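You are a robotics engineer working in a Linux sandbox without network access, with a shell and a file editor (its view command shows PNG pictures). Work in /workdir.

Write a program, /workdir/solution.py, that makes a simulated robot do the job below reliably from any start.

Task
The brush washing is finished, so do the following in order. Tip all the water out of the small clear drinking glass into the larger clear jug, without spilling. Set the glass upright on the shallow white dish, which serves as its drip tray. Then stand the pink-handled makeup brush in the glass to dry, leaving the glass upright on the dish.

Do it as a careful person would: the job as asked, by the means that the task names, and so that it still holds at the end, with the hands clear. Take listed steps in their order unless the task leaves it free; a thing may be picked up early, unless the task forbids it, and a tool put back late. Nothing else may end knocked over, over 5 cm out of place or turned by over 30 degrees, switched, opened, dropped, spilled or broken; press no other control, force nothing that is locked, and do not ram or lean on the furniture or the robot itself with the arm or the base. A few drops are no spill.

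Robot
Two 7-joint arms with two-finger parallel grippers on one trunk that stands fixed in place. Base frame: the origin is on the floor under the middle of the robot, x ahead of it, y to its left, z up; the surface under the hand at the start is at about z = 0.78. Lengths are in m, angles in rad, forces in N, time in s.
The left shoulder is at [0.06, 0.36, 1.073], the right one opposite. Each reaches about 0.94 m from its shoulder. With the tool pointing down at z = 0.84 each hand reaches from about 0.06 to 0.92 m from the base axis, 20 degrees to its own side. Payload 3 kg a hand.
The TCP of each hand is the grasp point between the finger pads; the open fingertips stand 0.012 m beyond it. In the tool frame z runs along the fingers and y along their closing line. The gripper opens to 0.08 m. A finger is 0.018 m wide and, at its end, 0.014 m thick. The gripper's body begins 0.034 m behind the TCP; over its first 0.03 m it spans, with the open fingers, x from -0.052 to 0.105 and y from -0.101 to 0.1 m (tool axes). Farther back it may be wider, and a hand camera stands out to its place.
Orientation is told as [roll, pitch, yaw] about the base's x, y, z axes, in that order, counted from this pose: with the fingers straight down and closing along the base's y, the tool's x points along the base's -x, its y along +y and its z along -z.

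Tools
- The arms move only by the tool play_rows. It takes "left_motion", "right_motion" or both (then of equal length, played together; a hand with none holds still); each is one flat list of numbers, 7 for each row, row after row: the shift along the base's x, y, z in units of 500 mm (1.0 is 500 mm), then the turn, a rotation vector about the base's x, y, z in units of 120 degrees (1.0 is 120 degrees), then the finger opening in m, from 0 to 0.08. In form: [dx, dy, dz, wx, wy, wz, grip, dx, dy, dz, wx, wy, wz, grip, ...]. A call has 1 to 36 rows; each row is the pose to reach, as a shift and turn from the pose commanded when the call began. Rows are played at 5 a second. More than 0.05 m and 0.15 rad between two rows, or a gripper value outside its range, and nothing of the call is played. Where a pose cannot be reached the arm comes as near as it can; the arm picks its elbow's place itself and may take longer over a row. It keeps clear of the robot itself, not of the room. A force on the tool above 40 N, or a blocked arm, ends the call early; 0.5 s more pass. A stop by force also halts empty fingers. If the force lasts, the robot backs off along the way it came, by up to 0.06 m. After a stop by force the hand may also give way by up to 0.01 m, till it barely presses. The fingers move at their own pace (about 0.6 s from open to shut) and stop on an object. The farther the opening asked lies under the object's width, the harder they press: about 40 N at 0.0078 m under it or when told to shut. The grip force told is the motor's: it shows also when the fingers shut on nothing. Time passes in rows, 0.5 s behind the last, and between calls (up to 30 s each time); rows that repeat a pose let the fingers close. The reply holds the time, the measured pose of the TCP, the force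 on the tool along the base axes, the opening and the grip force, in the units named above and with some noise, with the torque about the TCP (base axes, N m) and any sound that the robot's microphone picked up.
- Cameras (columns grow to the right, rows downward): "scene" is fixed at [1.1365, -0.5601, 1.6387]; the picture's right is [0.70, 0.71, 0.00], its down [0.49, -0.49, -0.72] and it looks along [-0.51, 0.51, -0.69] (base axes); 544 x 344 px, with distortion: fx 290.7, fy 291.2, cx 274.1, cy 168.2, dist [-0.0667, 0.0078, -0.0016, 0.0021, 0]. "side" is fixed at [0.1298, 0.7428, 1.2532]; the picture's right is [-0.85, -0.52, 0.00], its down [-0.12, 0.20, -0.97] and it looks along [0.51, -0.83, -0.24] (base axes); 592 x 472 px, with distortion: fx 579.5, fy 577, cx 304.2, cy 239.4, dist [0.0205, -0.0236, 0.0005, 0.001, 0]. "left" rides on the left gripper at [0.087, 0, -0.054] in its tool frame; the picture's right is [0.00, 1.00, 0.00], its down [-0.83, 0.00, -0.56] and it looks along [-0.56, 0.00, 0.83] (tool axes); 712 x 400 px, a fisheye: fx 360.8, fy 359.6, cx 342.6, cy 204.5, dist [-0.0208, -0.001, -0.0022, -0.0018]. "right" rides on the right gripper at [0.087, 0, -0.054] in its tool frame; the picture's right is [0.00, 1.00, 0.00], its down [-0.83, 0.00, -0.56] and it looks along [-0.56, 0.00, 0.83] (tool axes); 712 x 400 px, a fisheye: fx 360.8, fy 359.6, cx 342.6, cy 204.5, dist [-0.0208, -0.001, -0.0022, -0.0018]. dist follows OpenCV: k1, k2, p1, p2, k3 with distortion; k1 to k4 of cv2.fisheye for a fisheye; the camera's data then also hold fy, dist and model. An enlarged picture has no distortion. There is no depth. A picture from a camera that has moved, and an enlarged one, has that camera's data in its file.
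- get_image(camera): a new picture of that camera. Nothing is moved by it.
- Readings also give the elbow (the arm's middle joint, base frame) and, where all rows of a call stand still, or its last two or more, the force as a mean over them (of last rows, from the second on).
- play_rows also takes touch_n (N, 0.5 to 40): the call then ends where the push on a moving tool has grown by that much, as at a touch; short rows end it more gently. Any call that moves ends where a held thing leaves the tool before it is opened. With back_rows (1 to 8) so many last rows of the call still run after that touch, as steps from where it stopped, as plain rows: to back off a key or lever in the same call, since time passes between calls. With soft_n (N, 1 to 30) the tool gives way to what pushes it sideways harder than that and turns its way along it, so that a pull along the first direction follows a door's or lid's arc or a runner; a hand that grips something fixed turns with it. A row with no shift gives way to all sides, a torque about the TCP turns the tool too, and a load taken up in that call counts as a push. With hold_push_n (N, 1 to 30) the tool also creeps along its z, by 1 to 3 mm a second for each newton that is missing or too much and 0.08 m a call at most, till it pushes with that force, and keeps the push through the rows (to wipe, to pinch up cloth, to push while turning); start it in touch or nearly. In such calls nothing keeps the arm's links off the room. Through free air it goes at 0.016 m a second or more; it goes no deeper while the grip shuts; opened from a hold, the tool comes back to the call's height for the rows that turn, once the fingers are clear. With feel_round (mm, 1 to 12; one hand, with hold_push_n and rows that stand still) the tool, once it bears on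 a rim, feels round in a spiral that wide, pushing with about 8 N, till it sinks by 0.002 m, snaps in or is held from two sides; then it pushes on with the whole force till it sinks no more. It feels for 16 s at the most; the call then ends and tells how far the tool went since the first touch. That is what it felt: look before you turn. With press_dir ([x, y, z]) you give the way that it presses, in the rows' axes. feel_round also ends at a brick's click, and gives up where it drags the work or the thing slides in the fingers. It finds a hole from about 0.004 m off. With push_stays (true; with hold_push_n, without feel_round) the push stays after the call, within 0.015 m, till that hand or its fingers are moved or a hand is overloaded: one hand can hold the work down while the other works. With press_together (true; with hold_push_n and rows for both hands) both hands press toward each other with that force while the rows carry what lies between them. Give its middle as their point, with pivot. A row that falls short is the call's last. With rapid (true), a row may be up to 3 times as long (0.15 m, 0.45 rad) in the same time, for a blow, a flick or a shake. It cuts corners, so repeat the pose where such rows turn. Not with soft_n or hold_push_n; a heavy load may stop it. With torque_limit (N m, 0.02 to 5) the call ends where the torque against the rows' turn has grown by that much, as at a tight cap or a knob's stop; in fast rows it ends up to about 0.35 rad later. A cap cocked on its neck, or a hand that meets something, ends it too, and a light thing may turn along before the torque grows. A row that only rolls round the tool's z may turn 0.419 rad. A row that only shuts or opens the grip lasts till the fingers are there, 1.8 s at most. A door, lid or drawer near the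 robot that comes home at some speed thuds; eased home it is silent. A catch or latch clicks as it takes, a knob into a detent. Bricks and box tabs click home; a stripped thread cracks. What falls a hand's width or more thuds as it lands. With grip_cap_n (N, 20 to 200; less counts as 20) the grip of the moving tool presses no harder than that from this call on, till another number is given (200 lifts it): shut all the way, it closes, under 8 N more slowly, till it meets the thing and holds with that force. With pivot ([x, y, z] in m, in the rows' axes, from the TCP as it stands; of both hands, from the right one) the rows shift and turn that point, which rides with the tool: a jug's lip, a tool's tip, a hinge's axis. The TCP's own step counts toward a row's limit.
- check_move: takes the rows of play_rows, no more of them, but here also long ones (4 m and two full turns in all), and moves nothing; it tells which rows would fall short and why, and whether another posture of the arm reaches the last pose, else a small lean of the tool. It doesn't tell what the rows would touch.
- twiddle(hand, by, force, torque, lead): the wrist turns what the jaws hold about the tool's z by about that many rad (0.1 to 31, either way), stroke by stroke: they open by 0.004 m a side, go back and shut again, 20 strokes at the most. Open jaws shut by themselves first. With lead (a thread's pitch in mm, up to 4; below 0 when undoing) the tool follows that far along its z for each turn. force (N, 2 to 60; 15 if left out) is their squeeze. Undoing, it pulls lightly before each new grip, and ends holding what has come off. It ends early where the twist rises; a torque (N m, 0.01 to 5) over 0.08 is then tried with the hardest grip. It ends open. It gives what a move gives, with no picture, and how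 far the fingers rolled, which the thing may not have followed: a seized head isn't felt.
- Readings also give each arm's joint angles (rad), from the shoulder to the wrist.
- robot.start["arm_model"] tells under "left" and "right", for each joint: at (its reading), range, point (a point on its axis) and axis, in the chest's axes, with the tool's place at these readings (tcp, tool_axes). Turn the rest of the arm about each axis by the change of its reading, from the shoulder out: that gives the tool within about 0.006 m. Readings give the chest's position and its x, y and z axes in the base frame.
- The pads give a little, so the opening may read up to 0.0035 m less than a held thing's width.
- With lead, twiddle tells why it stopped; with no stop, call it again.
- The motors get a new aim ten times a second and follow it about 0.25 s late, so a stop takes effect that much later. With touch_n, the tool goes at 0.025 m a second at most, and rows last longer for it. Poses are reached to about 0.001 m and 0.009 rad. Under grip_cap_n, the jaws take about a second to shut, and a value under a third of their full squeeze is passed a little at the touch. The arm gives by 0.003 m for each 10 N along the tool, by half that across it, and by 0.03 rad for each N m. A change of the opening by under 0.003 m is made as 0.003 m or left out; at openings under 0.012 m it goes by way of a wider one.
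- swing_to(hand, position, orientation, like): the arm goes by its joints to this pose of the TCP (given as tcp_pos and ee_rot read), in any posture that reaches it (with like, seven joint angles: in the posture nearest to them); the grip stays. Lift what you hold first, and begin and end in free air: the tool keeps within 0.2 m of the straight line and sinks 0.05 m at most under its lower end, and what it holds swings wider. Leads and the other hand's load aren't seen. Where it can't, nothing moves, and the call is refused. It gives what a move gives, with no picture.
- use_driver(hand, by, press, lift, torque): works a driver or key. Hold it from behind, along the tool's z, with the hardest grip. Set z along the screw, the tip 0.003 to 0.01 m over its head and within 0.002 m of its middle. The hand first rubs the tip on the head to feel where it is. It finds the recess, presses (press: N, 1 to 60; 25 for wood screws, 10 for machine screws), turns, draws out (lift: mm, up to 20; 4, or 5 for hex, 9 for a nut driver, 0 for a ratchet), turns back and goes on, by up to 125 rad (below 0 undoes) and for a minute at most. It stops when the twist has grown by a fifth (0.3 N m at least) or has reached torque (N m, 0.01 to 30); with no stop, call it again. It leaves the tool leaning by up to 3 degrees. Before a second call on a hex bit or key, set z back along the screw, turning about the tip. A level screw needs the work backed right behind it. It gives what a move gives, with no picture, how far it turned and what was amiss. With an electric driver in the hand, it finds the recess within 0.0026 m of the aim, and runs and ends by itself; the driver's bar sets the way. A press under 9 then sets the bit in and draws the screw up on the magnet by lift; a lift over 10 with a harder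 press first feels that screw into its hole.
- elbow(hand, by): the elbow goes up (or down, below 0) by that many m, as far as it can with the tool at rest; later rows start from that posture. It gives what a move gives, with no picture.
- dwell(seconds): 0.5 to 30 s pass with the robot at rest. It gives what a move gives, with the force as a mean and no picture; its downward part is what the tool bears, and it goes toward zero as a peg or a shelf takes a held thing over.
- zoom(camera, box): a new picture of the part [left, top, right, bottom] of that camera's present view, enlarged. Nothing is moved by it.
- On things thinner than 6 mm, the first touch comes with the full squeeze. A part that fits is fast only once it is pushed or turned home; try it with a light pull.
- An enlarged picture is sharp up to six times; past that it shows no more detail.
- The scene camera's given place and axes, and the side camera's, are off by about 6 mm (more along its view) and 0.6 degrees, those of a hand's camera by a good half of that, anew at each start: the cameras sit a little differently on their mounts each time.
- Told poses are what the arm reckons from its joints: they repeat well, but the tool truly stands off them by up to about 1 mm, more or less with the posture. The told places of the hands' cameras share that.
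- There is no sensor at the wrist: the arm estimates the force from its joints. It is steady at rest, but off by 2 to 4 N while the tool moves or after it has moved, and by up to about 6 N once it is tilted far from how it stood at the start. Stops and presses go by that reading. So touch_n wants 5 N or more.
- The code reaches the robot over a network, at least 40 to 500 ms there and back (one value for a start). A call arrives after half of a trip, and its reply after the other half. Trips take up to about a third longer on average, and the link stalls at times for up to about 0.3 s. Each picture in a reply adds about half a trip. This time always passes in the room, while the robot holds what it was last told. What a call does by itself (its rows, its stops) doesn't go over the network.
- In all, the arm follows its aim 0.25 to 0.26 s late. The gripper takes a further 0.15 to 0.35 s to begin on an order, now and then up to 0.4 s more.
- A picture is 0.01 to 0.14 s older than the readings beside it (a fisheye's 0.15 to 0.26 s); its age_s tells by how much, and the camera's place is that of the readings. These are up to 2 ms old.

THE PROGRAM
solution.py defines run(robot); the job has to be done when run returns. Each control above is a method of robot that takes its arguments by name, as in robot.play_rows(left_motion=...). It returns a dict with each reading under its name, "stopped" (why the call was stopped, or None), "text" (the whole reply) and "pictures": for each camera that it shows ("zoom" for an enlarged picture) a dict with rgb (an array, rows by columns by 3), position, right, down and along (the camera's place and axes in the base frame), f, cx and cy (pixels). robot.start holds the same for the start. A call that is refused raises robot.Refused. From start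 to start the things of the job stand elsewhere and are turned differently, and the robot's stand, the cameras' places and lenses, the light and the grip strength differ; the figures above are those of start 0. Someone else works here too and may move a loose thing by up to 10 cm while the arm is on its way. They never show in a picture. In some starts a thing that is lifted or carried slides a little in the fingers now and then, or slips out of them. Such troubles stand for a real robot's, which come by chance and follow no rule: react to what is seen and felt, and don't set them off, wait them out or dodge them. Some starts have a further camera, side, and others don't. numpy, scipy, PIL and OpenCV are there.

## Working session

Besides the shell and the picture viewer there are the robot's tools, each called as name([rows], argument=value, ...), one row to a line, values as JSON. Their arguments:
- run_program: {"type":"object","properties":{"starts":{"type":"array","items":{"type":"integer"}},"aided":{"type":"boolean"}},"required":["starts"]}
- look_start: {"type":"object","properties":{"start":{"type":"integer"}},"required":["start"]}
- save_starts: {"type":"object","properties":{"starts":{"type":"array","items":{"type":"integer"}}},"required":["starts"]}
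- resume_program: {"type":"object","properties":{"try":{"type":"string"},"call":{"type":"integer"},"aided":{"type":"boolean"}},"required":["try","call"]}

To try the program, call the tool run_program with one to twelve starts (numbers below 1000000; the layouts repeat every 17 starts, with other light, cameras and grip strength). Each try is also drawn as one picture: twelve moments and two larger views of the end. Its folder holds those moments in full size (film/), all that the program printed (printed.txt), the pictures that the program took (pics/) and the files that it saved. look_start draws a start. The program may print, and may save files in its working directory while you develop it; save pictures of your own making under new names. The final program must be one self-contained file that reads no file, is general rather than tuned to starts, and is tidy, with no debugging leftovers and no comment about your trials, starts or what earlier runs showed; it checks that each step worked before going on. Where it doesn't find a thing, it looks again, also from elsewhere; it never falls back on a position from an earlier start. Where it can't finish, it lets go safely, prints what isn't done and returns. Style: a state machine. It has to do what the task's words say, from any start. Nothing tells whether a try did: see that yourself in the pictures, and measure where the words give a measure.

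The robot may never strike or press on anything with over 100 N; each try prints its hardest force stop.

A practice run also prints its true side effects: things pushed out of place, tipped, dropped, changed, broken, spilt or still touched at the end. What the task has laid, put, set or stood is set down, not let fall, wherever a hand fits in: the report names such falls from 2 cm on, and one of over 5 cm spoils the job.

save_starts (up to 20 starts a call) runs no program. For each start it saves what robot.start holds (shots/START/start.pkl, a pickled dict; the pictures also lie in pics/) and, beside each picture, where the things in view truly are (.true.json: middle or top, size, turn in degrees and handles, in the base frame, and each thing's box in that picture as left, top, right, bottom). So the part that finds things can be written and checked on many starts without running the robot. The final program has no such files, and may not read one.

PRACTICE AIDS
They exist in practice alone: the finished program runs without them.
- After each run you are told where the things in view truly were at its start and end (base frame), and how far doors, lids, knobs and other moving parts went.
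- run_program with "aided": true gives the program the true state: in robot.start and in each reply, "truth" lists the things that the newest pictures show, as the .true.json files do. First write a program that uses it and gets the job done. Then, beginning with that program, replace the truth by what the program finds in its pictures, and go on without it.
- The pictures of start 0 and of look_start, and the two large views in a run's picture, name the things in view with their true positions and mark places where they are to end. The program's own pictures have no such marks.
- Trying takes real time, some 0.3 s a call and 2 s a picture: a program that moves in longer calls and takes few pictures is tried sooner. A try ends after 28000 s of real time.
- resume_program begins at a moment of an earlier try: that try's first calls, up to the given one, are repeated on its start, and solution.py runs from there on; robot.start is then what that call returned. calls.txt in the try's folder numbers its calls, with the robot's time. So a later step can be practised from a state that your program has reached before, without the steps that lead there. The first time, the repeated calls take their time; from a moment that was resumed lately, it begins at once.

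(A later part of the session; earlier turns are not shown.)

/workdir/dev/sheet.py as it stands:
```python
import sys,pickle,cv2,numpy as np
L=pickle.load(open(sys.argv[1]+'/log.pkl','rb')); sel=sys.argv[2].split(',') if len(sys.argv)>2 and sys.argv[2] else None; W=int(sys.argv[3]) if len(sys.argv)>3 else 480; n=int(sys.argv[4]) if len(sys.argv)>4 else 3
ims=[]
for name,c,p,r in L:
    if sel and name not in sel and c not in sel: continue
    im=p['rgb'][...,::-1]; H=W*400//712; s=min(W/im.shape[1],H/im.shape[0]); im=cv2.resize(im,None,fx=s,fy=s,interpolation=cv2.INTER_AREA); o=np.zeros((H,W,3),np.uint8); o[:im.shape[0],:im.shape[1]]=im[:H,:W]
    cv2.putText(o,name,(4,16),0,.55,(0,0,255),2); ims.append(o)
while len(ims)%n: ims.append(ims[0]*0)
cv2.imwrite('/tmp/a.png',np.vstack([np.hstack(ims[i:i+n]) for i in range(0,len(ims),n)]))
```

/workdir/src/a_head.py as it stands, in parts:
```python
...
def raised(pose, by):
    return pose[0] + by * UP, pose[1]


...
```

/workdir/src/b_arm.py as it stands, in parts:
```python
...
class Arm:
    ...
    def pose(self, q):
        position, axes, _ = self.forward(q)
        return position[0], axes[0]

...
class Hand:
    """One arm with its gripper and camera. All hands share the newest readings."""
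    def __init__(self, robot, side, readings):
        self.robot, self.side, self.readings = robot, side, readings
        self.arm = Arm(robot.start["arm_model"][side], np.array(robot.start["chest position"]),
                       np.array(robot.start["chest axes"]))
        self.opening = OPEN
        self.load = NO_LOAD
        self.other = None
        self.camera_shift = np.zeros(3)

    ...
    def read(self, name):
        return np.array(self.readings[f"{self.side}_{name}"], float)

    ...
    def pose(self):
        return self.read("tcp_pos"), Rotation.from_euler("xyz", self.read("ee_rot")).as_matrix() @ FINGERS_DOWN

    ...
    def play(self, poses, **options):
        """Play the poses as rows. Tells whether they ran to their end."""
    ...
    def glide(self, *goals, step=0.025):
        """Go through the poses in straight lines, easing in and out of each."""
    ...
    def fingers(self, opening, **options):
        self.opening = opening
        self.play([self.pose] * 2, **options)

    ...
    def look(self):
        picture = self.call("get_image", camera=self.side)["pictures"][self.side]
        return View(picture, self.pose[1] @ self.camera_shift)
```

run_program(starts=[1,2,3,4,5,6,7,8,9], aided=true)

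```text
start 1: the program ran to its end; ended at 76 s after 51 calls; force stops 0; side effects: none; picture: runs/007_start1/film.png
truly, at the start (base frame, m): rinse glass middle [0.732, 0.442, 0.828], turned -150.0 degrees; water jug middle [0.723, 0.051, 0.852], turned 18.0 degrees; trinket dish middle [0.629, -0.16, 0.792], turned -65.0 degrees; makeup brush middle [0.806, -0.235, 0.796], turned 63.0 degrees
truly, at the end (base frame, m): rinse glass middle [0.63, -0.16, 0.836], turned -120.0 degrees; water jug middle [0.723, 0.051, 0.852], turned 18.0 degrees; trinket dish middle [0.63, -0.16, 0.792], turned -64.0 degrees; makeup brush middle [0.806, -0.235, 0.796], turned 63.0 degrees; makeup brush middle [0.94, -0.08, 0.796], turned 176.0 degrees; red flat shoe middle [1.03, -0.192, 0.813], turned -90.0 degrees; red flat shoe middle [1.03, -0.288, 0.813], turned -90.0 degrees; polish cap middle [0.88, 0.07, 0.821], turned 90.0 degrees; polish cap middle [0.97, 0.05, 0.821], turned 110.0 degrees; nail polish middle [0.88, 0.07, 0.805], turned 90.0 degrees; nail polish middle [0.97, 0.05, 0.805], turned 110.0 degrees; soap pump middle [1.183, -0.105, 0.943], slid to -0.0 (shut 0.0, open 0.013); middle table drawer middle [0.769, 0.049, 0.671], slid to 0.0 (shut 0.0, open 0.33); lipstick cap middle [0.94, 0.15, 0.83], turned 90.0 degrees; lipstick middle [0.94, 0.15, 0.814], turned 90.0 degrees; brush soap bottle middle [1.2, -0.105, 0.85], turned 90.0 degrees
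truly, parts that move: left table drawer slides from 0 (shut) to 330 (open) mm: 0 at the start, 0 to 0 on the way, 0 at the end; glass cleaner trigger turns from 0 (shut) to 20 (open) degrees: -0 at the start, -0 to -0 on the way, -0 at the end; powder compact lid turns from 0 (shut) to 115 (open) degrees: -0 at the start, -0 to -0 on the way, -0 at the end; middle table drawer slides from 0 (shut) to 330 (open) mm: 0 at the start, 0 to 0 on the way, 0 at the end; right table drawer slides from 0 (shut) to 330 (open) mm: 0 at the start, 0 to 0 on the way, 0 at the end; soap pump slides from 0 (shut) to 13 (open) mm: -0 at the start, -0 to -0 on the way, -0 at the end
SETBACK no plan

start 2: the program ran to its end; ended at 80 s after 50 calls; force stops 0; side effects: none; picture: runs/007_start2/film.png
truly, at the start (base frame, m): rinse glass middle [0.564, 0.358, 0.828], turned -140.0 degrees; water jug middle [0.667, 0.08, 0.852], turned -46.0 degrees; trinket dish middle [0.586, -0.179, 0.792], turned -53.0 degrees; makeup brush middle [0.755, -0.307, 0.796], turned 89.0 degrees
truly, at the end (base frame, m): rinse glass middle [0.586, -0.179, 0.836], turned -100.0 degrees; water jug middle [0.667, 0.08, 0.852], turned -46.0 degrees; trinket dish middle [0.586, -0.179, 0.792], turned -53.0 degrees; makeup brush middle [0.755, -0.307, 0.796], turned 89.0 degrees; makeup brush middle [0.89, -0.08, 0.796], turned 176.0 degrees; red flat shoe middle [0.98, -0.288, 0.813], turned -90.0 degrees; red flat shoe middle [0.98, -0.192, 0.813], turned -90.0 degrees; polish cap middle [0.83, 0.07, 0.821], turned 90.0 degrees; cotton neckerchief middle [0.97, -0.54, 0.793], its own corners [[1.111, -0.676, 0.793], [1.107, -0.41, 0.793], [0.834, -0.413, 0.793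], [0.841, -0.676, 0.793]], 98% lying open; polish cap middle [0.92, 0.05, 0.821], turned 110.0 degrees; wool pressing mat middle [0.97, -0.545, 0.786], turned 90.0 degrees; nail polish middle [0.83, 0.07, 0.805], turned 90.0 degrees; nail polish middle [0.92, 0.05, 0.805], turned 110.0 degrees; soap pump middle [1.133, -0.105, 0.943], slid to -0.0 (shut 0.0, open 0.013)
truly, parts that move: left table drawer slides from 0 (shut) to 330 (open) mm: 0 at the start, 0 to 0 on the way, 0 at the end; middle table drawer slides from 0 (shut) to 330 (open) mm: 0 at the start, 0 to 0 on the way, 0 at the end; powder compact lid turns from 0 (shut) to 115 (open) degrees: -0 at the start, -0 to -0 on the way, -0 at the end; soap pump slides from 0 (shut) to 13 (open) mm: -0 at the start, -0 to -0 on the way, -0 at the end
SETBACK no plan

start 3: the program ran to its end; ended at 69 s after 50 calls; force stops 0; side effects: none; picture: runs/007_start3/film.png
truly, at the start (base frame, m): rinse glass middle [0.651, 0.284, 0.828], turned -88.0 degrees; water jug middle [0.631, 0.095, 0.852], turned 137.0 degrees; trinket dish middle [0.592, -0.11, 0.792], turned -153.0 degrees; makeup brush middle [0.62, -0.355, 0.796], turned 16.0 degrees
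truly, at the end (base frame, m): rinse glass middle [0.593, -0.11, 0.836], turned -41.0 degrees; water jug middle [0.631, 0.095, 0.852], turned 137.0 degrees; trinket dish middle [0.593, -0.11, 0.792], turned -153.0 degrees; makeup brush middle [0.62, -0.355, 0.796], turned 16.0 degrees; makeup brush middle [0.89, -0.08, 0.796], turned 176.0 degrees; right table drawer middle [0.719, -0.58, 0.671], slid to 0.0 (shut 0.0, open 0.33); red flat shoe middle [0.98, -0.287, 0.813], turned -90.0 degrees; polish cap middle [0.83, 0.07, 0.821], turned 90.0 degrees; cotton neckerchief middle [0.97, -0.54, 0.793], its own corners [[1.111, -0.676, 0.793], [1.107, -0.41, 0.793], [0.834, -0.413, 0.793], [0.841, -0.676, 0.793]], 98% lying open; red flat shoe middle [0.98, -0.192, 0.813], turned -90.0 degrees; lipstick cap middle [0.84, 0.23, 0.83], turned 90.0 degrees; wool pressing mat middle [0.97, -0.545, 0.786], turned 90.0 degrees; nail polish middle [0.83, 0.07, 0.805], turned 90.0 degrees; lipstick middle [0.84, 0.23, 0.814], turned 90.0 degrees; lipstick cap middle [0.89, 0.15, 0.83], turned 90.0 degrees
truly, parts that move: middle table drawer slides from 0 (shut) to 330 (open) mm: 0 at the start, 0 to 0 on the way, 0 at the end; left table drawer slides from 0 (shut) to 330 (open) mm: 0 at the start, 0 to 0 on the way, 0 at the end; powder compact lid turns from 0 (shut) to 115 (open) degrees: -0 at the start, -0 to -0 on the way, -0 at the end; right table drawer slides from 0 (shut) to 330 (open) mm: 0 at the start, 0 to 0 on the way, 0 at the end
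SETBACK no plan

start 4: the program ran to its end; ended at 105 s after 70 calls; force stops 0; side effects: none; picture: runs/007_start4/film.png
truly, at the start (base frame, m): rinse glass middle [0.717, 0.464, 0.828], turned -1.0 degrees; water jug middle [0.594, 0.087, 0.852], turned -25.0 degrees; trinket dish middle [0.603, -0.199, 0.792], turned -62.0 degrees; makeup brush middle [0.594, -0.442, 0.796], turned -91.0 degrees
truly, at the end (base frame, m): rinse glass middle [0.603, -0.199, 0.836], turned 29.0 degrees; water jug middle [0.594, 0.087, 0.852], turned -25.0 degrees; trinket dish middle [0.603, -0.198, 0.792], turned -62.0 degrees; makeup brush middle [0.616, -0.198, 0.871], turned -14.0 degrees; polish cap middle [0.83, 0.12, 0.821], turned 90.0 degrees; nail polish middle [0.83, 0.12, 0.805], turned 90.0 degrees; makeup brush middle [0.89, -0.03, 0.796], turned 176.0 degrees
truly, parts that move: left table drawer slides from 0 (shut) to 330 (open) mm: 0 at the start, 0 to 0 on the way, 0 at the end; powder compact lid turns from 0 (shut) to 115 (open) degrees: -0 at the start, -0 to -0 on the way, -0 at the end; glass cleaner trigger turns from 0 (shut) to 20 (open) degrees: -0 at the start, -0 to -0 on the way, -0 at the end; middle table drawer slides from 0 (shut) to 330 (open) mm: 0 at the start, 0 to 0 on the way, 0 at the end; right table drawer slides from 0 (shut) to 330 (open) mm: 0 at the start, 0 to 0 on the way, 0 at the end

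start 5: the program ran to its end; ended at 21 s after 17 calls; force stops 0; side effects: rinse glass tipped; spilled 59 ml or g; rinse glass was dropped, not set down; something was spilt; picture: runs/007_start5/film.png
truly, at the start (base frame, m): rinse glass middle [0.764, 0.375, 0.828], turned 67.0 degrees; water jug middle [0.635, 0.077, 0.852], turned -128.0 degrees; trinket dish middle [0.598, -0.138, 0.792], turned 88.0 degrees; makeup brush middle [0.653, -0.279, 0.796], turned 179.0 degrees
truly, at the end (base frame, m): rinse glass middle [0.726, 0.44, 0.819], turned 50.0 degrees; water jug middle [0.635, 0.077, 0.852], turned -128.0 degrees; trinket dish middle [0.598, -0.138, 0.792], turned 88.0 degrees; makeup brush middle [0.653, -0.279, 0.796], turned 179.0 degrees; lipstick cap middle [0.84, 0.28, 0.83], turned 90.0 degrees; lipstick middle [0.84, 0.28, 0.814], turned 90.0 degrees; lipstick cap middle [0.95, 0.31, 0.83], turned 90.0 degrees; lipstick cap middle [0.89, 0.2, 0.83], turned 90.0 degrees; lipstick middle [0.95, 0.31, 0.814], turned 90.0 degrees; microfiber cloth middle [0.925, 0.49, 0.791], its own corners [[0.993, 0.382, 0.783], [1.013, 0.614, 0.784], [0.833, 0.602, 0.783], [0.854, 0.364, 0.785]], 69% lying open; lipstick middle [0.89, 0.2, 0.814], turned 90.0 degrees; polish cap middle [0.83, 0.12, 0.821], turned 90.0 degrees; nail polish middle [0.83, 0.12, 0.805], turned 90.0 degrees; lid middle [1.04, 0.3, 0.828], turned -90.0 degrees; glass cleaner trigger middle [1.103, 0.47, 1.005], turned to -0.0 degrees (shut 0.0, open 20.0); body butter jar middle [1.04, 0.3, 0.805], turned -90.0 degrees
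truly, parts that move: glass cleaner trigger turns from 0 (shut) to 20 (open) degrees: -0 at the start, -0 to -0 on the way, -0 at the end; powder compact lid turns from 0 (shut) to 115 (open) degrees: -0 at the start, -0 to -0 on the way, -0 at the end
SETBACK the left hand was stopped: stopped in row 8 (left hand): the held thing left the tool; the commanded pose is now the measured one

start 6: the program ran to its end; ended at 69 s after 50 calls; force stops 0; side effects: none; picture: runs/007_start6/film.png
truly, at the start (base frame, m): rinse glass middle [0.681, 0.251, 0.828], turned -141.0 degrees; water jug middle [0.699, 0.022, 0.852], turned 146.0 degrees; trinket dish middle [0.633, -0.175, 0.792], turned -31.0 degrees; makeup brush middle [0.632, -0.35, 0.796], turned -83.0 degrees
truly, at the end (base frame, m): rinse glass middle [0.636, -0.175, 0.836], turned -118.0 degrees; water jug middle [0.699, 0.022, 0.852], turned 146.0 degrees; trinket dish middle [0.636, -0.175, 0.792], turned -31.0 degrees; makeup brush middle [0.632, -0.35, 0.796], turned -83.0 degrees; right table drawer middle [0.769, -0.58, 0.671], slid to 0.0 (shut 0.0, open 0.33); polish cap middle [0.88, 0.07, 0.821], turned 90.0 degrees; nail polish middle [0.88, 0.07, 0.805], turned 90.0 degrees; makeup brush middle [0.94, -0.08, 0.796], turned 176.0 degrees
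truly, parts that move: middle table drawer slides from 0 (shut) to 330 (open) mm: 0 at the start, 0 to 0 on the way, 0 at the end; powder compact lid turns from 0 (shut) to 115 (open) degrees: -0 at the start, -0 to -0 on the way, -0 at the end; right table drawer slides from 0 (shut) to 330 (open) mm: 0 at the start, 0 to 0 on the way, 0 at the end
SETBACK no plan

start 7: the program ran to its end; ended at 70 s after 46 calls; force stops 0; side effects: none; picture: runs/007_start7/film.png
truly, at the start (base frame, m): rinse glass middle [0.564, 0.322, 0.828], turned 110.0 degrees; water jug middle [0.677, -0.007, 0.852], turned -27.0 degrees; trinket dish middle [0.665, -0.246, 0.792], turned -170.0 degrees; makeup brush middle [0.702, -0.561, 0.796], turned -25.0 degrees
truly, at the end (base frame, m): rinse glass middle [0.666, -0.247, 0.836], turned 170.0 degrees; water jug middle [0.677, -0.007, 0.852], turned -26.0 degrees; trinket dish middle [0.666, -0.246, 0.792], turned -169.0 degrees; makeup brush middle [0.702, -0.561, 0.796], turned -25.0 degrees; polish cap middle [0.83, 0.02, 0.821], turned 90.0 degrees; nail polish middle [0.83, 0.02, 0.805], turned 90.0 degrees; right table drawer middle [0.719, -0.63, 0.671], slid to 0.0 (shut 0.0, open 0.33); lipstick cap middle [0.89, 0.1, 0.83], turned 90.0 degrees; polish cap middle [0.92, 0.0, 0.821], turned 110.0 degrees; lipstick cap middle [0.84, 0.18, 0.83], turned 90.0 degrees; makeup brush middle [0.89, -0.13, 0.796], turned 176.0 degrees; lipstick middle [0.89, 0.1, 0.814], turned 90.0 degrees; lipstick middle [0.84, 0.18, 0.814], turned 90.0 degrees; nail polish middle [0.92, 0.0, 0.805], turned 110.0 degrees; cotton neckerchief middle [0.97, -0.59, 0.793], its own corners [[1.111, -0.726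, 0.793], [1.107, -0.46, 0.793], [0.834, -0.463, 0.793], [0.841, -0.726, 0.793]], 98% lying open; wool pressing mat middle [0.97, -0.595, 0.786], turned 90.0 degrees
truly, parts that move: right table drawer slides from 0 (shut) to 330 (open) mm: 0 at the start, 0 to 0 on the way, 0 at the end; left table drawer slides from 0 (shut) to 330 (open) mm: 0 at the start, 0 to 0 on the way, 0 at the end; middle table drawer slides from 0 (shut) to 330 (open) mm: 0 at the start, 0 to 0 on the way, 0 at the end; powder compact lid turns from 0 (shut) to 115 (open) degrees: -0 at the start, -0 to -0 on the way, -0 at the end
SETBACK no plan

start 8: the program ran to its end; ended at 67 s after 48 calls; force stops 0; side effects: none; picture: runs/007_start8/film.png
truly, at the start (base frame, m): rinse glass middle [0.647, 0.291, 0.828], turned 128.0 degrees; water jug middle [0.596, 0.015, 0.852], turned 91.0 degrees; trinket dish middle [0.721, -0.238, 0.792], turned 179.0 degrees; makeup brush middle [0.64, -0.407, 0.796], turned -59.0 degrees
truly, at the end (base frame, m): rinse glass middle [0.722, -0.237, 0.836], turned 166.0 degrees; water jug middle [0.596, 0.015, 0.852], turned 91.0 degrees; trinket dish middle [0.722, -0.237, 0.792], turned 180.0 degrees; makeup brush middle [0.64, -0.407, 0.796], turned -59.0 degrees; polish cap middle [0.83, 0.02, 0.821], turned 90.0 degrees; nail polish middle [0.83, 0.02, 0.805], turned 90.0 degrees; polish cap middle [0.92, 0.0, 0.821], turned 110.0 degrees; lipstick cap middle [0.89, 0.1, 0.83], turned 90.0 degrees; lipstick cap middle [0.84, 0.18, 0.83], turned 90.0 degrees; makeup brush middle [0.89, -0.13, 0.796], turned 176.0 degrees; lipstick middle [0.89, 0.1, 0.814], turned 90.0 degrees; nail polish middle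 [0.92, 0.0, 0.805], turned 110.0 degrees; lipstick middle [0.84, 0.18, 0.814], turned 90.0 degrees; red flat shoe middle [0.98, -0.337, 0.813], turned -90.0 degrees; cotton neckerchief middle [0.97, -0.59, 0.793], its own corners [[1.111, -0.726, 0.793], [1.107, -0.46, 0.793], [0.834, -0.463, 0.793], [0.841, -0.726, 0.793]], 98% lying open
truly, parts that move: left table drawer slides from 0 (shut) to 330 (open) mm: 0 at the start, 0 to 0 on the way, 0 at the end; middle table drawer slides from 0 (shut) to 330 (open) mm: 0 at the start, 0 to 0 on the way, 0 at the end; powder compact lid turns from 0 (shut) to 115 (open) degrees: -0 at the start, -0 to -0 on the way, -0 at the end; soap pump slides from 0 (shut) to 13 (open) mm: -0 at the start, -0 to -0 on the way, -0 at the end; right table drawer slides from 0 (shut) to 330 (open) mm: 0 at the start, 0 to 0 on the way, 0 at the end
SETBACK no plan

start 9: the program ran to its end; ended at 108 s after 77 calls; force stops 0; side effects: none; picture: runs/007_start9/film.png
truly, at the start (base frame, m): rinse glass middle [0.518, 0.459, 0.828], turned 106.0 degrees; water jug middle [0.359, 0.127, 0.852], turned -177.0 degrees; trinket dish middle [0.353, -0.261, 0.792], turned 88.0 degrees; makeup brush middle [0.313, -0.427, 0.796], turned -80.0 degrees; polish cap middle [0.58, 0.12, 0.821], turned 90.0 degrees; makeup brush middle [0.64, -0.03, 0.796], turned 176.0 degrees; polish cap middle [0.67, 0.1, 0.821], turned 110.0 degrees
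truly, at the end (base frame, m): rinse glass middle [0.353, -0.261, 0.838], turned 94.0 degrees; water jug middle [0.359, 0.127, 0.852], turned -177.0 degrees; trinket dish middle [0.353, -0.261, 0.792], turned 88.0 degrees; makeup brush middle [0.348, -0.247, 0.872], turned 97.0 degrees; polish cap middle [0.58, 0.12, 0.821], turned 90.0 degrees; makeup brush middle [0.64, -0.03, 0.796], turned 176.0 degrees; nail polish middle [0.58, 0.12, 0.805], turned 90.0 degrees
truly, parts that move: right table drawer slides from 0 (shut) to 330 (open) mm: 0 at the start, 0 to 0 on the way, 0 at the end; glass cleaner trigger turns from 0 (shut) to 20 (open) degrees: -0 at the start, -0 to -0 on the way, -0 at the end; left table drawer slides from 0 (shut) to 330 (open) mm: 0 at the start, 0 to 0 on the way, 0 at the end; powder compact lid turns from 0 (shut) to 115 (open) degrees: -0 at the start, -0 to -0 on the way, -0 at the end; middle table drawer slides from 0 (shut) to 330 (open) mm: 0 at the start, 0 to 0 on the way, 0 at the end
```

```bash
cd /workdir; tail -9 runs/007_start5/dbg.txt | cut -c1-180; tail -6 runs/007_start5/calls.txt; ls runs/007_start5/film; for s in 1 2 3 4 6 7 8 9; do echo "== $s"; grep -E "MOVED|^touch" runs/007_start$s/dbg.txt | tr '\n' ';'; grep -E "inhand" runs/007_start$s/dbg.txt | sed 's/.*inhand [a-z]* \([a-z]*\) \(\[[^]]*\]\).*/\2/' | awk 'NR==1||NR==2||NR==5||NR==8||NR==9||NR==13' | tr '\n' ' '; grep g_shut runs/007_start$s/dbg.txt | cut -c1-60; tail -3 runs/007_start$s/dbg.txt | cut -c1-100 | head -2; done; python3 dev/sheet.py runs/007_start5 g_pre,g_in,g_shut 560 3
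```

```text
plan 1.4 [ 0.0887 -0.1269  0.0056  2.1714  0.0356  1.089  -1.3181] [0.1319 0.213  0.8655 0.3239]
d_watch t 7.1 [ 0.5684 -0.3062  1.0887] w 0.0801 F [ 0.6  0.4 -0.8] q [ 0.162 -0.126 -0.066  2.171  0.028  1.086 -1.312] None
plan -0.6981317007977318 [-0.2274  0.1503 -0.0139  2.1229  1.3852  0.7396  1.1562] [0.2595 0.0706 0.7791 0.1584]
g_hover t 10.8 [0.6872 0.44   1.0399] w 0.0801 F [0.5 1.4 0.9] q [-0.194  0.152 -0.051  2.122  1.389  0.747  1.152] None
g_pre t 13.3 [0.7103 0.4201 0.8352] w 0.0801 F [2.  1.5 0.6] q [-0.38   0.738  0.052  1.986  2.023  1.257  0.361] None
g_in t 16.7 [0.7595 0.3773 0.8343] w 0.0801 F [ 0.7  1.5 -0.4] q [-0.314  0.812  0.099  1.843  2.086  1.168  0.386] None
g_shut t 18.8 [0.7595 0.3779 0.8347] w 0.0708 F [ 0.9  1.9 -0.2] q [-0.314  0.812  0.099  1.843  2.086  1.168  0.387] None
   inhand rinse glass [-0.0063 -0.0001  0.005 ] tilt 0 yaw 67.0 [0.763, 0.375, 0.828]
SETBACK the left hand was stopped: stopped in row 8 (left hand): the held thing left the tool; the commanded pose is now the measured one
12 13.5 s get_image
13 16.7 s play_rows
14 16.8 s get_image
15 18.8 s play_rows
16 18.8 s get_image
17 20.8 s play_rows
00_0s.png
01_0s.png
02_5s.png
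03_5s.png
04_5s.png
05_11s.png
06_11s.png
07_17s.png
08_17s.png
09_17s.png
10_21s.png
11_21s.png
== 1
MOVED makeup brush [0.806, -0.235, 0.796] [0.94, -0.08, 0.796] t 29.1;MOVED makeup brush [0.94, -0.08, 0.796] [0.806, -0.235, 0.796] t 39.8;MOVED makeup brush [0.806, -0.235, 0.796] [0.94, -0.08, 0.796] t 39.8;MOVED makeup brush [0.94, -0.08, 0.796] [0.806, -0.235, 0.796] t 42.5;MOVED makeup brush [0.806, -0.235, 0.796] [0.94, -0.08, 0.796] t 42.5;MOVED makeup brush [0.94, -0.08, 0.796] [0.806, -0.235, 0.796] t 51.1;MOVED makeup brush [0.806, -0.235, 0.796] [0.94, -0.08, 0.796] t 53.6;MOVED makeup brush [0.94, -0.08, 0.796] [0.806, -0.235, 0.796] t 53.6;MOVED makeup brush [0.806, -0.235, 0.796] [0.94, -0.08, 0.796] t 53.6;touch True 0.006399999999999961;MOVED makeup brush [0.94, -0.08, 0.796] [0.806, -0.235, 0.796] t 57.4;MOVED makeup brush [0.806, -0.235, 0.796] [0.94, -0.08, 0.796] t 57.4;MOVED makeup brush [0.94, -0.08, 0.796] [0.806, -0.235, 0.796] t 57.4;MOVED makeup brush [0.806, -0.235, 0.796] [0.94, -0.08, 0.796] t 57.4;MOVED makeup brush [0.94, -0.08, 0.796] [0.806, -0.235, 0.796] t 61.1;MOVED makeup brush [0.806, -0.235, 0.796] [0.94, -0.08, 0.796] t 61.1;MOVED makeup brush [0.94, -0.08, 0.796] [0.806, -0.235, 0.796] t 63.4;MOVED makeup brush [0.806, -0.235, 0.796] [0.94, -0.08, 0.796] t 63.4;MOVED makeup brush [0.94, -0.08, 0.796] [0.806, -0.235, 0.796] t 63.4;MOVED makeup brush [0.806, -0.235, 0.796] [0.94, -0.08, 0.796] t 63.4;MOVED makeup brush [0.94, -0.08, 0.796] [0.806, -0.235, 0.796] t 68.9;MOVED makeup brush [0.806, -0.235, 0.796] [0.94, -0.08, 0.796] t 76.2;[-0.0068 -0.0002  0.0055] [-0.0065  0.0001  0.0056] [-0.0074 -0.0005  0.0054] [-0.0069  0.0002  0.0058] g_shut t 19.2 [0.7281 0.445  0.8352] w 0.071 F [-1.2  0.3  1
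b_hover t 76.2 [ 0.8195 -0.2085  0.9796] w 0.0799 F [ 0.8 -0.9 -0.2] q [ 0.742  1.045 -1.045  1.131 
plan None None 0
== 2
MOVED makeup brush [0.755, -0.307, 0.796] [0.89, -0.08, 0.796] t 31.2;MOVED makeup brush [0.89, -0.08, 0.796] [0.755, -0.307, 0.796] t 42.1;MOVED makeup brush [0.755, -0.307, 0.796] [0.89, -0.08, 0.796] t 42.1;MOVED makeup brush [0.89, -0.08, 0.796] [0.755, -0.307, 0.796] t 44.9;MOVED makeup brush [0.755, -0.307, 0.796] [0.89, -0.08, 0.796] t 44.9;MOVED makeup brush [0.89, -0.08, 0.796] [0.755, -0.307, 0.796] t 52.9;MOVED makeup brush [0.755, -0.307, 0.796] [0.89, -0.08, 0.796] t 55.5;MOVED makeup brush [0.89, -0.08, 0.796] [0.755, -0.307, 0.796] t 55.5;MOVED makeup brush [0.755, -0.307, 0.796] [0.89, -0.08, 0.796] t 55.5;touch True 0.00029999999999996696;MOVED makeup brush [0.89, -0.08, 0.796] [0.755, -0.307, 0.796] t 60.0;MOVED makeup brush [0.755, -0.307, 0.796] [0.89, -0.08, 0.796] t 60.0;MOVED makeup brush [0.89, -0.08, 0.796] [0.755, -0.307, 0.796] t 60.0;MOVED makeup brush [0.755, -0.307, 0.796] [0.89, -0.08, 0.796] t 60.0;MOVED makeup brush [0.89, -0.08, 0.796] [0.755, -0.307, 0.796] t 64.0;MOVED makeup brush [0.755, -0.307, 0.796] [0.89, -0.08, 0.796] t 64.0;MOVED makeup brush [0.89, -0.08, 0.796] [0.755, -0.307, 0.796] t 66.4;MOVED makeup brush [0.755, -0.307, 0.796] [0.89, -0.08, 0.796] t 66.4;MOVED makeup brush [0.89, -0.08, 0.796] [0.755, -0.307, 0.796] t 66.4;MOVED makeup brush [0.755, -0.307, 0.796] [0.89, -0.08, 0.796] t 66.4;MOVED makeup brush [0.89, -0.08, 0.796] [0.755, -0.307, 0.796] t 72.1;MOVED makeup brush [0.755, -0.307, 0.796] [0.89, -0.08, 0.796] t 79.3;[-0.0066  0.0001  0.0054] [-0.0074 -0.0002  0.0052] [-0.0066  0.0004  0.0061] [-0.0069  0.0001  0.0054] g_shut t 21.0 [0.561  0.3618 0.835 ] w 0.074 F [ 1.5  0.9 -1
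b_hover t 79.3 [ 0.7555 -0.2767  0.9804] w 0.08 F [ 1.4  1.4 -0.1] q [ 0.229  0.553 -0.183  1.531  0
plan None None 0
== 3
MOVED makeup brush [0.62, -0.355, 0.796] [0.89, -0.08, 0.796] t 28.1;MOVED makeup brush [0.89, -0.08, 0.796] [0.62, -0.355, 0.796] t 38.5;MOVED makeup brush [0.62, -0.355, 0.796] [0.89, -0.08, 0.796] t 38.5;MOVED makeup brush [0.89, -0.08, 0.796] [0.62, -0.355, 0.796] t 40.9;MOVED makeup brush [0.62, -0.355, 0.796] [0.89, -0.08, 0.796] t 40.9;MOVED makeup brush [0.89, -0.08, 0.796] [0.62, -0.355, 0.796] t 48.5;MOVED makeup brush [0.62, -0.355, 0.796] [0.89, -0.08, 0.796] t 48.5;MOVED makeup brush [0.89, -0.08, 0.796] [0.62, -0.355, 0.796] t 50.8;MOVED makeup brush [0.62, -0.355, 0.796] [0.89, -0.08, 0.796] t 50.8;MOVED makeup brush [0.89, -0.08, 0.796] [0.62, -0.355, 0.796] t 50.8;MOVED makeup brush [0.62, -0.355, 0.796] [0.89, -0.08, 0.796] t 50.8;touch True 0.008399999999999963;MOVED makeup brush [0.89, -0.08, 0.796] [0.62, -0.355, 0.796] t 53.8;MOVED makeup brush [0.62, -0.355, 0.796] [0.89, -0.08, 0.796] t 53.8;MOVED makeup brush [0.89, -0.08, 0.796] [0.62, -0.355, 0.796] t 53.8;MOVED makeup brush [0.62, -0.355, 0.796] [0.89, -0.08, 0.796] t 53.8;MOVED makeup brush [0.89, -0.08, 0.796] [0.62, -0.355, 0.796] t 57.3;MOVED makeup brush [0.62, -0.355, 0.796] [0.89, -0.08, 0.796] t 57.3;MOVED makeup brush [0.89, -0.08, 0.796] [0.62, -0.355, 0.796] t 59.4;MOVED makeup brush [0.62, -0.355, 0.796] [0.89, -0.08, 0.796] t 59.4;MOVED makeup brush [0.89, -0.08, 0.796] [0.62, -0.355, 0.796] t 59.4;MOVED makeup brush [0.62, -0.355, 0.796] [0.89, -0.08, 0.796] t 59.4;MOVED makeup brush [0.89, -0.08, 0.796] [0.62, -0.355, 0.796] t 64.4;MOVED makeup brush [0.62, -0.355, 0.796] [0.89, -0.08, 0.796] t 69.0;[-0.0066  0.0002  0.0049] [-0.007   0.0002  0.0059] [-0.0068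  0.0004  0.0094] [-0.0055  0.0005  0.0116] g_shut t 18.2 [0.6468 0.287  0.835 ] w 0.0735 F [-1.  -1.5  
b_hover t 69.0 [ 0.6492 -0.3468  0.98  ] w 0.0801 F [-0.4  0.3  0.5] q [-0.691  0.211  0.717  2.162 
plan None None 0
== 4
touch True -1.1102230246251565e-16;touch False;touch True 0.00038445580304613536;[-0.0064 -0.0003  0.0052] [-0.006  -0.0015  0.0058] [-0.0077 -0.0006  0.0053] [-0.0066  0.0006  0.0054] [-0.0278 -0.0001  0.0031] [-0.0291  0.      0.0027] g_shut t 20.7 [0.7132 0.4678 0.8348] w 0.0714 F [-2.5  3.7 -
s_up t 104.2 [ 0.5383 -0.183   1.0653] w 0.0503 F [ 2.6  1.1 -0.8] q [ 0.394 -0.265  0.056  2.573 -1
s_upL t 104.2 [0.5631 0.0283 1.125 ] w 0.08 F [-0.3  0.3  1.4] q [ 0.466  0.024  0.059  1.962  0.284
== 6
MOVED makeup brush [0.632, -0.35, 0.796] [0.94, -0.08, 0.796] t 26.6;MOVED makeup brush [0.94, -0.08, 0.796] [0.632, -0.35, 0.796] t 28.5;MOVED makeup brush [0.632, -0.35, 0.796] [0.94, -0.08, 0.796] t 28.5;MOVED makeup brush [0.94, -0.08, 0.796] [0.632, -0.35, 0.796] t 39.1;MOVED makeup brush [0.632, -0.35, 0.796] [0.94, -0.08, 0.796] t 39.1;MOVED makeup brush [0.94, -0.08, 0.796] [0.632, -0.35, 0.796] t 41.6;MOVED makeup brush [0.632, -0.35, 0.796] [0.94, -0.08, 0.796] t 41.6;MOVED makeup brush [0.94, -0.08, 0.796] [0.632, -0.35, 0.796] t 50.0;MOVED makeup brush [0.632, -0.35, 0.796] [0.94, -0.08, 0.796] t 52.9;MOVED makeup brush [0.94, -0.08, 0.796] [0.632, -0.35, 0.796] t 52.9;MOVED makeup brush [0.632, -0.35, 0.796] [0.94, -0.08, 0.796] t 52.9;touch True 0.005199999999999871;MOVED makeup brush [0.94, -0.08, 0.796] [0.632, -0.35, 0.796] t 56.4;MOVED makeup brush [0.632, -0.35, 0.796] [0.94, -0.08, 0.796] t 56.4;MOVED makeup brush [0.94, -0.08, 0.796] [0.632, -0.35, 0.796] t 56.4;MOVED makeup brush [0.632, -0.35, 0.796] [0.94, -0.08, 0.796] t 56.4;MOVED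 makeup brush [0.94, -0.08, 0.796] [0.632, -0.35, 0.796] t 59.8;MOVED makeup brush [0.632, -0.35, 0.796] [0.94, -0.08, 0.796] t 59.8;MOVED makeup brush [0.94, -0.08, 0.796] [0.632, -0.35, 0.796] t 61.9;MOVED makeup brush [0.632, -0.35, 0.796] [0.94, -0.08, 0.796] t 61.9;MOVED makeup brush [0.94, -0.08, 0.796] [0.632, -0.35, 0.796] t 61.9;MOVED makeup brush [0.632, -0.35, 0.796] [0.94, -0.08, 0.796] t 61.9;MOVED makeup brush [0.94, -0.08, 0.796] [0.632, -0.35, 0.796] t 67.2;MOVED makeup brush [0.632, -0.35, 0.796] [0.94, -0.08, 0.796] t 68.8;[-0.0064 -0.0007  0.006 ] [-0.0065 -0.001   0.006 ] [-0.0082 -0.0006  0.006 ] [ 0.0004 -0.0004  0.0072] g_shut t 19.1 [0.6773 0.254  0.8348] w 0.0723 F [-1.  -3.9 -
b_hover t 68.8 [ 0.6357 -0.3793  0.9802] w 0.0799 F [-0.6  0.5  0.8] q [ 0.072  0.182 -0.068  2.091 
plan None None 0
== 7
MOVED makeup brush [0.702, -0.561, 0.796] [0.89, -0.13, 0.796] t 27.3;MOVED makeup brush [0.89, -0.13, 0.796] [0.702, -0.561, 0.796] t 38.3;MOVED makeup brush [0.702, -0.561, 0.796] [0.89, -0.13, 0.796] t 38.3;MOVED makeup brush [0.89, -0.13, 0.796] [0.702, -0.561, 0.796] t 41.1;MOVED makeup brush [0.702, -0.561, 0.796] [0.89, -0.13, 0.796] t 41.1;MOVED makeup brush [0.89, -0.13, 0.796] [0.702, -0.561, 0.796] t 49.8;MOVED makeup brush [0.702, -0.561, 0.796] [0.89, -0.13, 0.796] t 49.8;MOVED makeup brush [0.89, -0.13, 0.796] [0.702, -0.561, 0.796] t 52.4;MOVED makeup brush [0.702, -0.561, 0.796] [0.89, -0.13, 0.796] t 52.4;MOVED makeup brush [0.89, -0.13, 0.796] [0.702, -0.561, 0.796] t 52.4;MOVED makeup brush [0.702, -0.561, 0.796] [0.89, -0.13, 0.796] t 52.4;touch True 0.00039999999999995595;MOVED makeup brush [0.89, -0.13, 0.796] [0.702, -0.561, 0.796] t 57.4;MOVED makeup brush [0.702, -0.561, 0.796] [0.89, -0.13, 0.796] t 57.4;MOVED makeup brush [0.89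, -0.13, 0.796] [0.702, -0.561, 0.796] t 57.4;MOVED makeup brush [0.702, -0.561, 0.796] [0.89, -0.13, 0.796] t 57.4;MOVED makeup brush [0.89, -0.13, 0.796] [0.702, -0.561, 0.796] t 61.6;MOVED makeup brush [0.702, -0.561, 0.796] [0.89, -0.13, 0.796] t 61.6;MOVED makeup brush [0.89, -0.13, 0.796] [0.702, -0.561, 0.796] t 64.1;MOVED makeup brush [0.702, -0.561, 0.796] [0.89, -0.13, 0.796] t 64.1;MOVED makeup brush [0.89, -0.13, 0.796] [0.702, -0.561, 0.796] t 64.1;MOVED makeup brush [0.702, -0.561, 0.796] [0.89, -0.13, 0.796] t 64.1;MOVED makeup brush [0.89, -0.13, 0.796] [0.702, -0.561, 0.796] t 69.3;MOVED makeup brush [0.702, -0.561, 0.796] [0.89, -0.13, 0.796] t 69.3;[-0.0068  0.0001  0.0059] [-0.0069 -0.0003  0.0063] [-0.007  -0.0001  0.0061] [-0.0069  0.0008  0.0065] g_shut t 17.6 [0.5614 0.3267 0.8353] w 0.0732 F [-1.  -0.9  
s_watch t 69.3 [ 0.6261 -0.0196  1.1249] w 0.0799 F [-0.5 -0.8  0.1] q [ 0.473  0.272  0.073  1.635 
plan None None 0
== 8
MOVED makeup brush [0.64, -0.407, 0.796] [0.89, -0.13, 0.796] t 7.3;MOVED makeup brush [0.89, -0.13, 0.796] [0.64, -0.407, 0.796] t 11.3;MOVED makeup brush [0.64, -0.407, 0.796] [0.89, -0.13, 0.796] t 11.3;MOVED makeup brush [0.89, -0.13, 0.796] [0.64, -0.407, 0.796] t 13.8;MOVED makeup brush [0.64, -0.407, 0.796] [0.89, -0.13, 0.796] t 21.5;MOVED makeup brush [0.89, -0.13, 0.796] [0.64, -0.407, 0.796] t 27.7;MOVED makeup brush [0.64, -0.407, 0.796] [0.89, -0.13, 0.796] t 29.6;MOVED makeup brush [0.89, -0.13, 0.796] [0.64, -0.407, 0.796] t 40.1;MOVED makeup brush [0.64, -0.407, 0.796] [0.89, -0.13, 0.796] t 40.1;MOVED makeup brush [0.89, -0.13, 0.796] [0.64, -0.407, 0.796] t 42.7;MOVED makeup brush [0.64, -0.407, 0.796] [0.89, -0.13, 0.796] t 42.7;MOVED makeup brush [0.89, -0.13, 0.796] [0.64, -0.407, 0.796] t 50.8;MOVED makeup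 brush [0.64, -0.407, 0.796] [0.89, -0.13, 0.796] t 50.8;MOVED makeup brush [0.89, -0.13, 0.796] [0.64, -0.407, 0.796] t 53.2;MOVED makeup brush [0.64, -0.407, 0.796] [0.89, -0.13, 0.796] t 53.2;MOVED makeup brush [0.89, -0.13, 0.796] [0.64, -0.407, 0.796] t 53.2;MOVED makeup brush [0.64, -0.407, 0.796] [0.89, -0.13, 0.796] t 53.2;touch True 0.006199999999999872;MOVED makeup brush [0.89, -0.13, 0.796] [0.64, -0.407, 0.796] t 56.9;MOVED makeup brush [0.64, -0.407, 0.796] [0.89, -0.13, 0.796] t 56.9;MOVED makeup brush [0.89, -0.13, 0.796] [0.64, -0.407, 0.796] t 56.9;MOVED makeup brush [0.64, -0.407, 0.796] [0.89, -0.13, 0.796] t 56.9;MOVED makeup brush [0.89, -0.13, 0.796] [0.64, -0.407, 0.796] t 60.3;MOVED makeup brush [0.64, -0.407, 0.796] [0.89, -0.13, 0.796] t 60.3;MOVED makeup brush [0.89, -0.13, 0.796] [0.64, -0.407, 0.796] t 62.4;MOVED makeup brush [0.64, -0.407, 0.796] [0.89, -0.13, 0.796] t 62.4;MOVED makeup brush [0.89, -0.13, 0.796] [0.64, -0.407, 0.796] t 62.4;MOVED makeup brush [0.64, -0.407, 0.796] [0.89, -0.13, 0.796] t 62.4;MOVED makeup brush [0.89, -0.13, 0.796] [0.64, -0.407, 0.796] t 67.1;MOVED makeup brush [0.64, -0.407, 0.796] [0.89, -0.13, 0.796] t 67.1;[-0.0061 -0.0007  0.0051] [-0.0069 -0.0004  0.0058] [-0.0071  0.0004  0.0053] [-0.0068 -0.0005  0.0053] g_shut t 19.1 [0.643  0.2944 0.8345] w 0.0735 F [1.6 0.6 3.7
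s_watch t 67.1 [ 0.6815 -0.0097  1.1248] w 0.08 F [0.6 0.4 1.1] q [ 0.438  0.422  0.058  1.412  0.24
plan None None 0
== 9
touch True 0.005499999999999949;touch False;touch True -0.0014155441969538884;[-0.0065 -0.0003  0.0062] [-0.0072 -0.0001  0.0097] [-0.007  -0.0002  0.0093] [-0.0055  0.0003  0.0131] [-0.0276  0.0002  0.0041] [-0.0233  0.0002  0.0037] g_shut t 23.4 [0.5141 0.4631 0.835 ] w 0.0735 F [5.  0.6 3. 
s_up t 107.6 [ 0.363  -0.3271  1.0659] w 0.0498 F [-1.6  2.6  1.8] q [-1.45  -0.644  0.894  2.609  1
s_upL t 107.6 [ 0.3136 -0.0342  1.1253] w 0.08 F [ 1.7 -1.2  1.7] q [ 0.878 -0.424  0.08   2.45   0.
```

View /tmp/a.png

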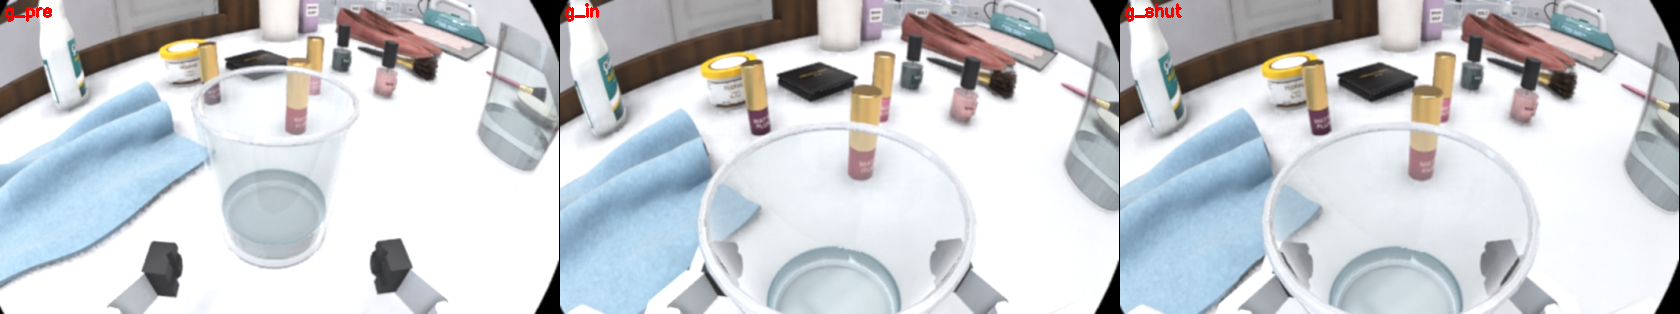

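```bash
cd /workdir; cat > dev/t_slip.py <<'EOF'
class View:
    def __init__(s,p,shift): s.p=p
import pickle
def run(robot):
    if 'arm_model' not in robot.start: robot.start['arm_model']=MODEL
    rd=dict(robot.start); L,R=Hand(robot,'left',rd),Hand(robot,'right',rd); L.other,R.other=R,L
    L.opening=0; print('before',L.width,L.read('grip_force'))
    L.fingers(0,grip_cap_n=200); print('full',L.width,L.read('grip_force'))
    try: L.glide(raised(L.pose,.19))
    except Setback as e: print(e)
    print(rd['time'],L.pose[0],L.width,L.read('grip_force'),[l for l in rd['text'].split('\n') if not l.startswith(('left','right','chest'))])
EOF
python3 - <<'EOF'
import pickle
m=pickle.load(open('/workdir/shots/5/start.pkl','rb'))['arm_model']
open('/workdir/dev/model.py','w').write('MODEL='+repr(m)+'\n')
EOF
cat src/a_head.py src/b_arm.py dev/model.py dev/t_slip.py > solution.py
```

```text
(no output)
```

resume_program(try="007_start5", call=16)

```text
start 5: the program ran to its end; ended at 22 s after 2 calls; force stops 0; side effects: rinse glass tipped; spilled 59 ml or g; something was spilt; picture: runs/008_start5/film.png
truly, at the start (base frame, m): rinse glass middle [0.764, 0.375, 0.828], turned 67.0 degrees; water jug middle [0.635, 0.077, 0.852], turned -128.0 degrees; trinket dish middle [0.598, -0.138, 0.792], turned 88.0 degrees; makeup brush middle [0.653, -0.279, 0.796], turned 179.0 degrees
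truly, at the end (base frame, m): rinse glass middle [0.695, 0.329, 0.816], turned 91.0 degrees; water jug middle [0.635, 0.077, 0.852], turned -128.0 degrees; trinket dish middle [0.598, -0.138, 0.792], turned 88.0 degrees; makeup brush middle [0.653, -0.279, 0.796], turned 179.0 degrees; lipstick cap middle [0.84, 0.28, 0.83], turned 90.0 degrees; lipstick middle [0.84, 0.28, 0.814], turned 90.0 degrees; lipstick cap middle [0.95, 0.31, 0.83], turned 90.0 degrees; lipstick cap middle [0.89, 0.2, 0.83], turned 90.0 degrees; lipstick middle [0.95, 0.31, 0.814], turned 90.0 degrees; microfiber cloth middle [0.925, 0.49, 0.791], its own corners [[0.993, 0.382, 0.783], [1.013, 0.614, 0.784], [0.833, 0.602, 0.783], [0.854, 0.364, 0.785]], 69% lying open; lipstick middle [0.89, 0.2, 0.814], turned 90.0 degrees; polish cap middle [0.83, 0.12, 0.821], turned 90.0 degrees; nail polish middle [0.83, 0.12, 0.805], turned 90.0 degrees; lid middle [1.04, 0.3, 0.828], turned -90.0 degrees; glass cleaner trigger middle [1.103, 0.47, 1.005], turned to -0.0 degrees (shut 0.0, open 20.0); body butter jar middle [1.04, 0.3, 0.805], turned -90.0 degrees
truly, parts that move: glass cleaner trigger turns from 0 (shut) to 20 (open) degrees: -0 at the start, -0 to -0 on the way, -0 at the end; left table drawer slides from 0 (shut) to 330 (open) mm: 0 at the start, 0 to 0 on the way, 0 at the end; powder compact lid turns from 0 (shut) to 115 (open) degrees: -0 at the start, -0 to -0 on the way, -0 at the end
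before 0.0708 32.3
full 0.0708 32.1
the left hand was stopped: stopped in row 8 (left hand): the held thing left the tool; the commanded pose is now the measured one
21.9 [0.7594 0.378  1.0194] 0.0073 0.1 ['time: 21.9', 'heard: thud', 'stopped in row 8 (left hand): the held thing left the tool; the commanded pose is now the measured one']
```

```bash
cd /workdir; cat > dev/t_slip.py <<'EOF'
class View:
    def __init__(s,p,shift): s.p=p
import pickle
def run(robot):
    if 'arm_model' not in robot.start: robot.start['arm_model']=MODEL
    rd=dict(robot.start); L,R=Hand(robot,'left',rd),Hand(robot,'right',rd); L.other,R.other=R,L
    L.opening=0
    try: L.glide(raised(L.pose,.19),step=.006)
    except Setback as e: print(e)
    print(rd['time'],L.pose[0],L.width,L.read('grip_force'),[l for l in rd['text'].split('\n') if not l.startswith(('left','right','chest'))])
    L.look()
EOF
cat src/a_head.py src/b_arm.py dev/model.py dev/t_slip.py > solution.py
```

```text
(no output)
```

resume_program(try="007_start5", call=16)

```text
start 5: the program ran to its end; ended at 23 s after 2 calls; force stops 0; side effects: rinse glass tipped; spilled 59 ml or g; rinse glass was dropped, not set down; something was spilt; picture: runs/009_start5/film.png
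truly, at the start (base frame, m): rinse glass middle [0.764, 0.375, 0.828], turned 67.0 degrees; water jug middle [0.635, 0.077, 0.852], turned -128.0 degrees; trinket dish middle [0.598, -0.138, 0.792], turned 88.0 degrees; makeup brush middle [0.653, -0.279, 0.796], turned 179.0 degrees
truly, at the end (base frame, m): rinse glass middle [0.715, 0.446, 0.816], turned 22.0 degrees; water jug middle [0.635, 0.077, 0.852], turned -128.0 degrees; trinket dish middle [0.598, -0.138, 0.792], turned 88.0 degrees; makeup brush middle [0.653, -0.279, 0.796], turned 179.0 degrees; lipstick cap middle [0.84, 0.28, 0.83], turned 90.0 degrees; lipstick middle [0.84, 0.28, 0.814], turned 90.0 degrees; lipstick cap middle [0.95, 0.31, 0.83], turned 90.0 degrees; lipstick cap middle [0.89, 0.2, 0.83], turned 90.0 degrees; lipstick middle [0.95, 0.31, 0.814], turned 90.0 degrees; microfiber cloth middle [0.925, 0.49, 0.791], its own corners [[0.993, 0.382, 0.783], [1.013, 0.614, 0.784], [0.833, 0.602, 0.783], [0.854, 0.364, 0.785]], 69% lying open; lipstick middle [0.89, 0.2, 0.814], turned 90.0 degrees; polish cap middle [0.83, 0.12, 0.821], turned 90.0 degrees; nail polish middle [0.83, 0.12, 0.805], turned 90.0 degrees; lid middle [1.04, 0.3, 0.828], turned -90.0 degrees; body butter jar middle [1.04, 0.3, 0.805], turned -90.0 degrees; powder compact lid middle [0.998, 0.2, 0.796], turned to -0.0 degrees (shut 0.0, open 115.0)
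truly, parts that move: powder compact lid turns from 0 (shut) to 115 (open) degrees: -0 at the start, -0 to -0 on the way, -0 at the end
the left hand was stopped: stopped in row 20 (left hand): the held thing left the tool; the commanded pose is now the measured one
23.2 [0.7598 0.3777 0.9584] 0.0645 0.1 ['time: 23.2', 'stopped in row 20 (left hand): the held thing left the tool; the commanded pose is now the measured one']
```

```bash
cd /workdir; cat > dev/t_slip.py <<'EOF'
class View:
    def __init__(s,p,shift): s.p=p
import pickle
def run(robot):
    if 'arm_model' not in robot.start: robot.start['arm_model']=MODEL
    rd=dict(robot.start); L,R=Hand(robot,'left',rd),Hand(robot,'right',rd); L.other,R.other=R,L
    L.opening=0; out=[]
    for i in range(13):
        ok=L.play([raised(L.pose,.005),raised(L.pose,.01)])
        t=[t for t in rd['truth'] if t['name']=='rinse glass'][0]; p,Q=L.pose
        out.append(f"{rd['time']} z {p[2]:.3f} w {L.width} f {L.read('grip_force')} F {L.read('ft_force')} in {np.round(Q.T@(np.array(t['centre'])-p),4)} tilt {t['tilt']} yaw {t['yaw']} {rd['stopped']}")
        if not ok: break
    open('dbg.txt','w').write('\n'.join(out))
EOF
cat src/a_head.py src/b_arm.py dev/model.py dev/t_slip.py > solution.py
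```

```text
(no output)
```

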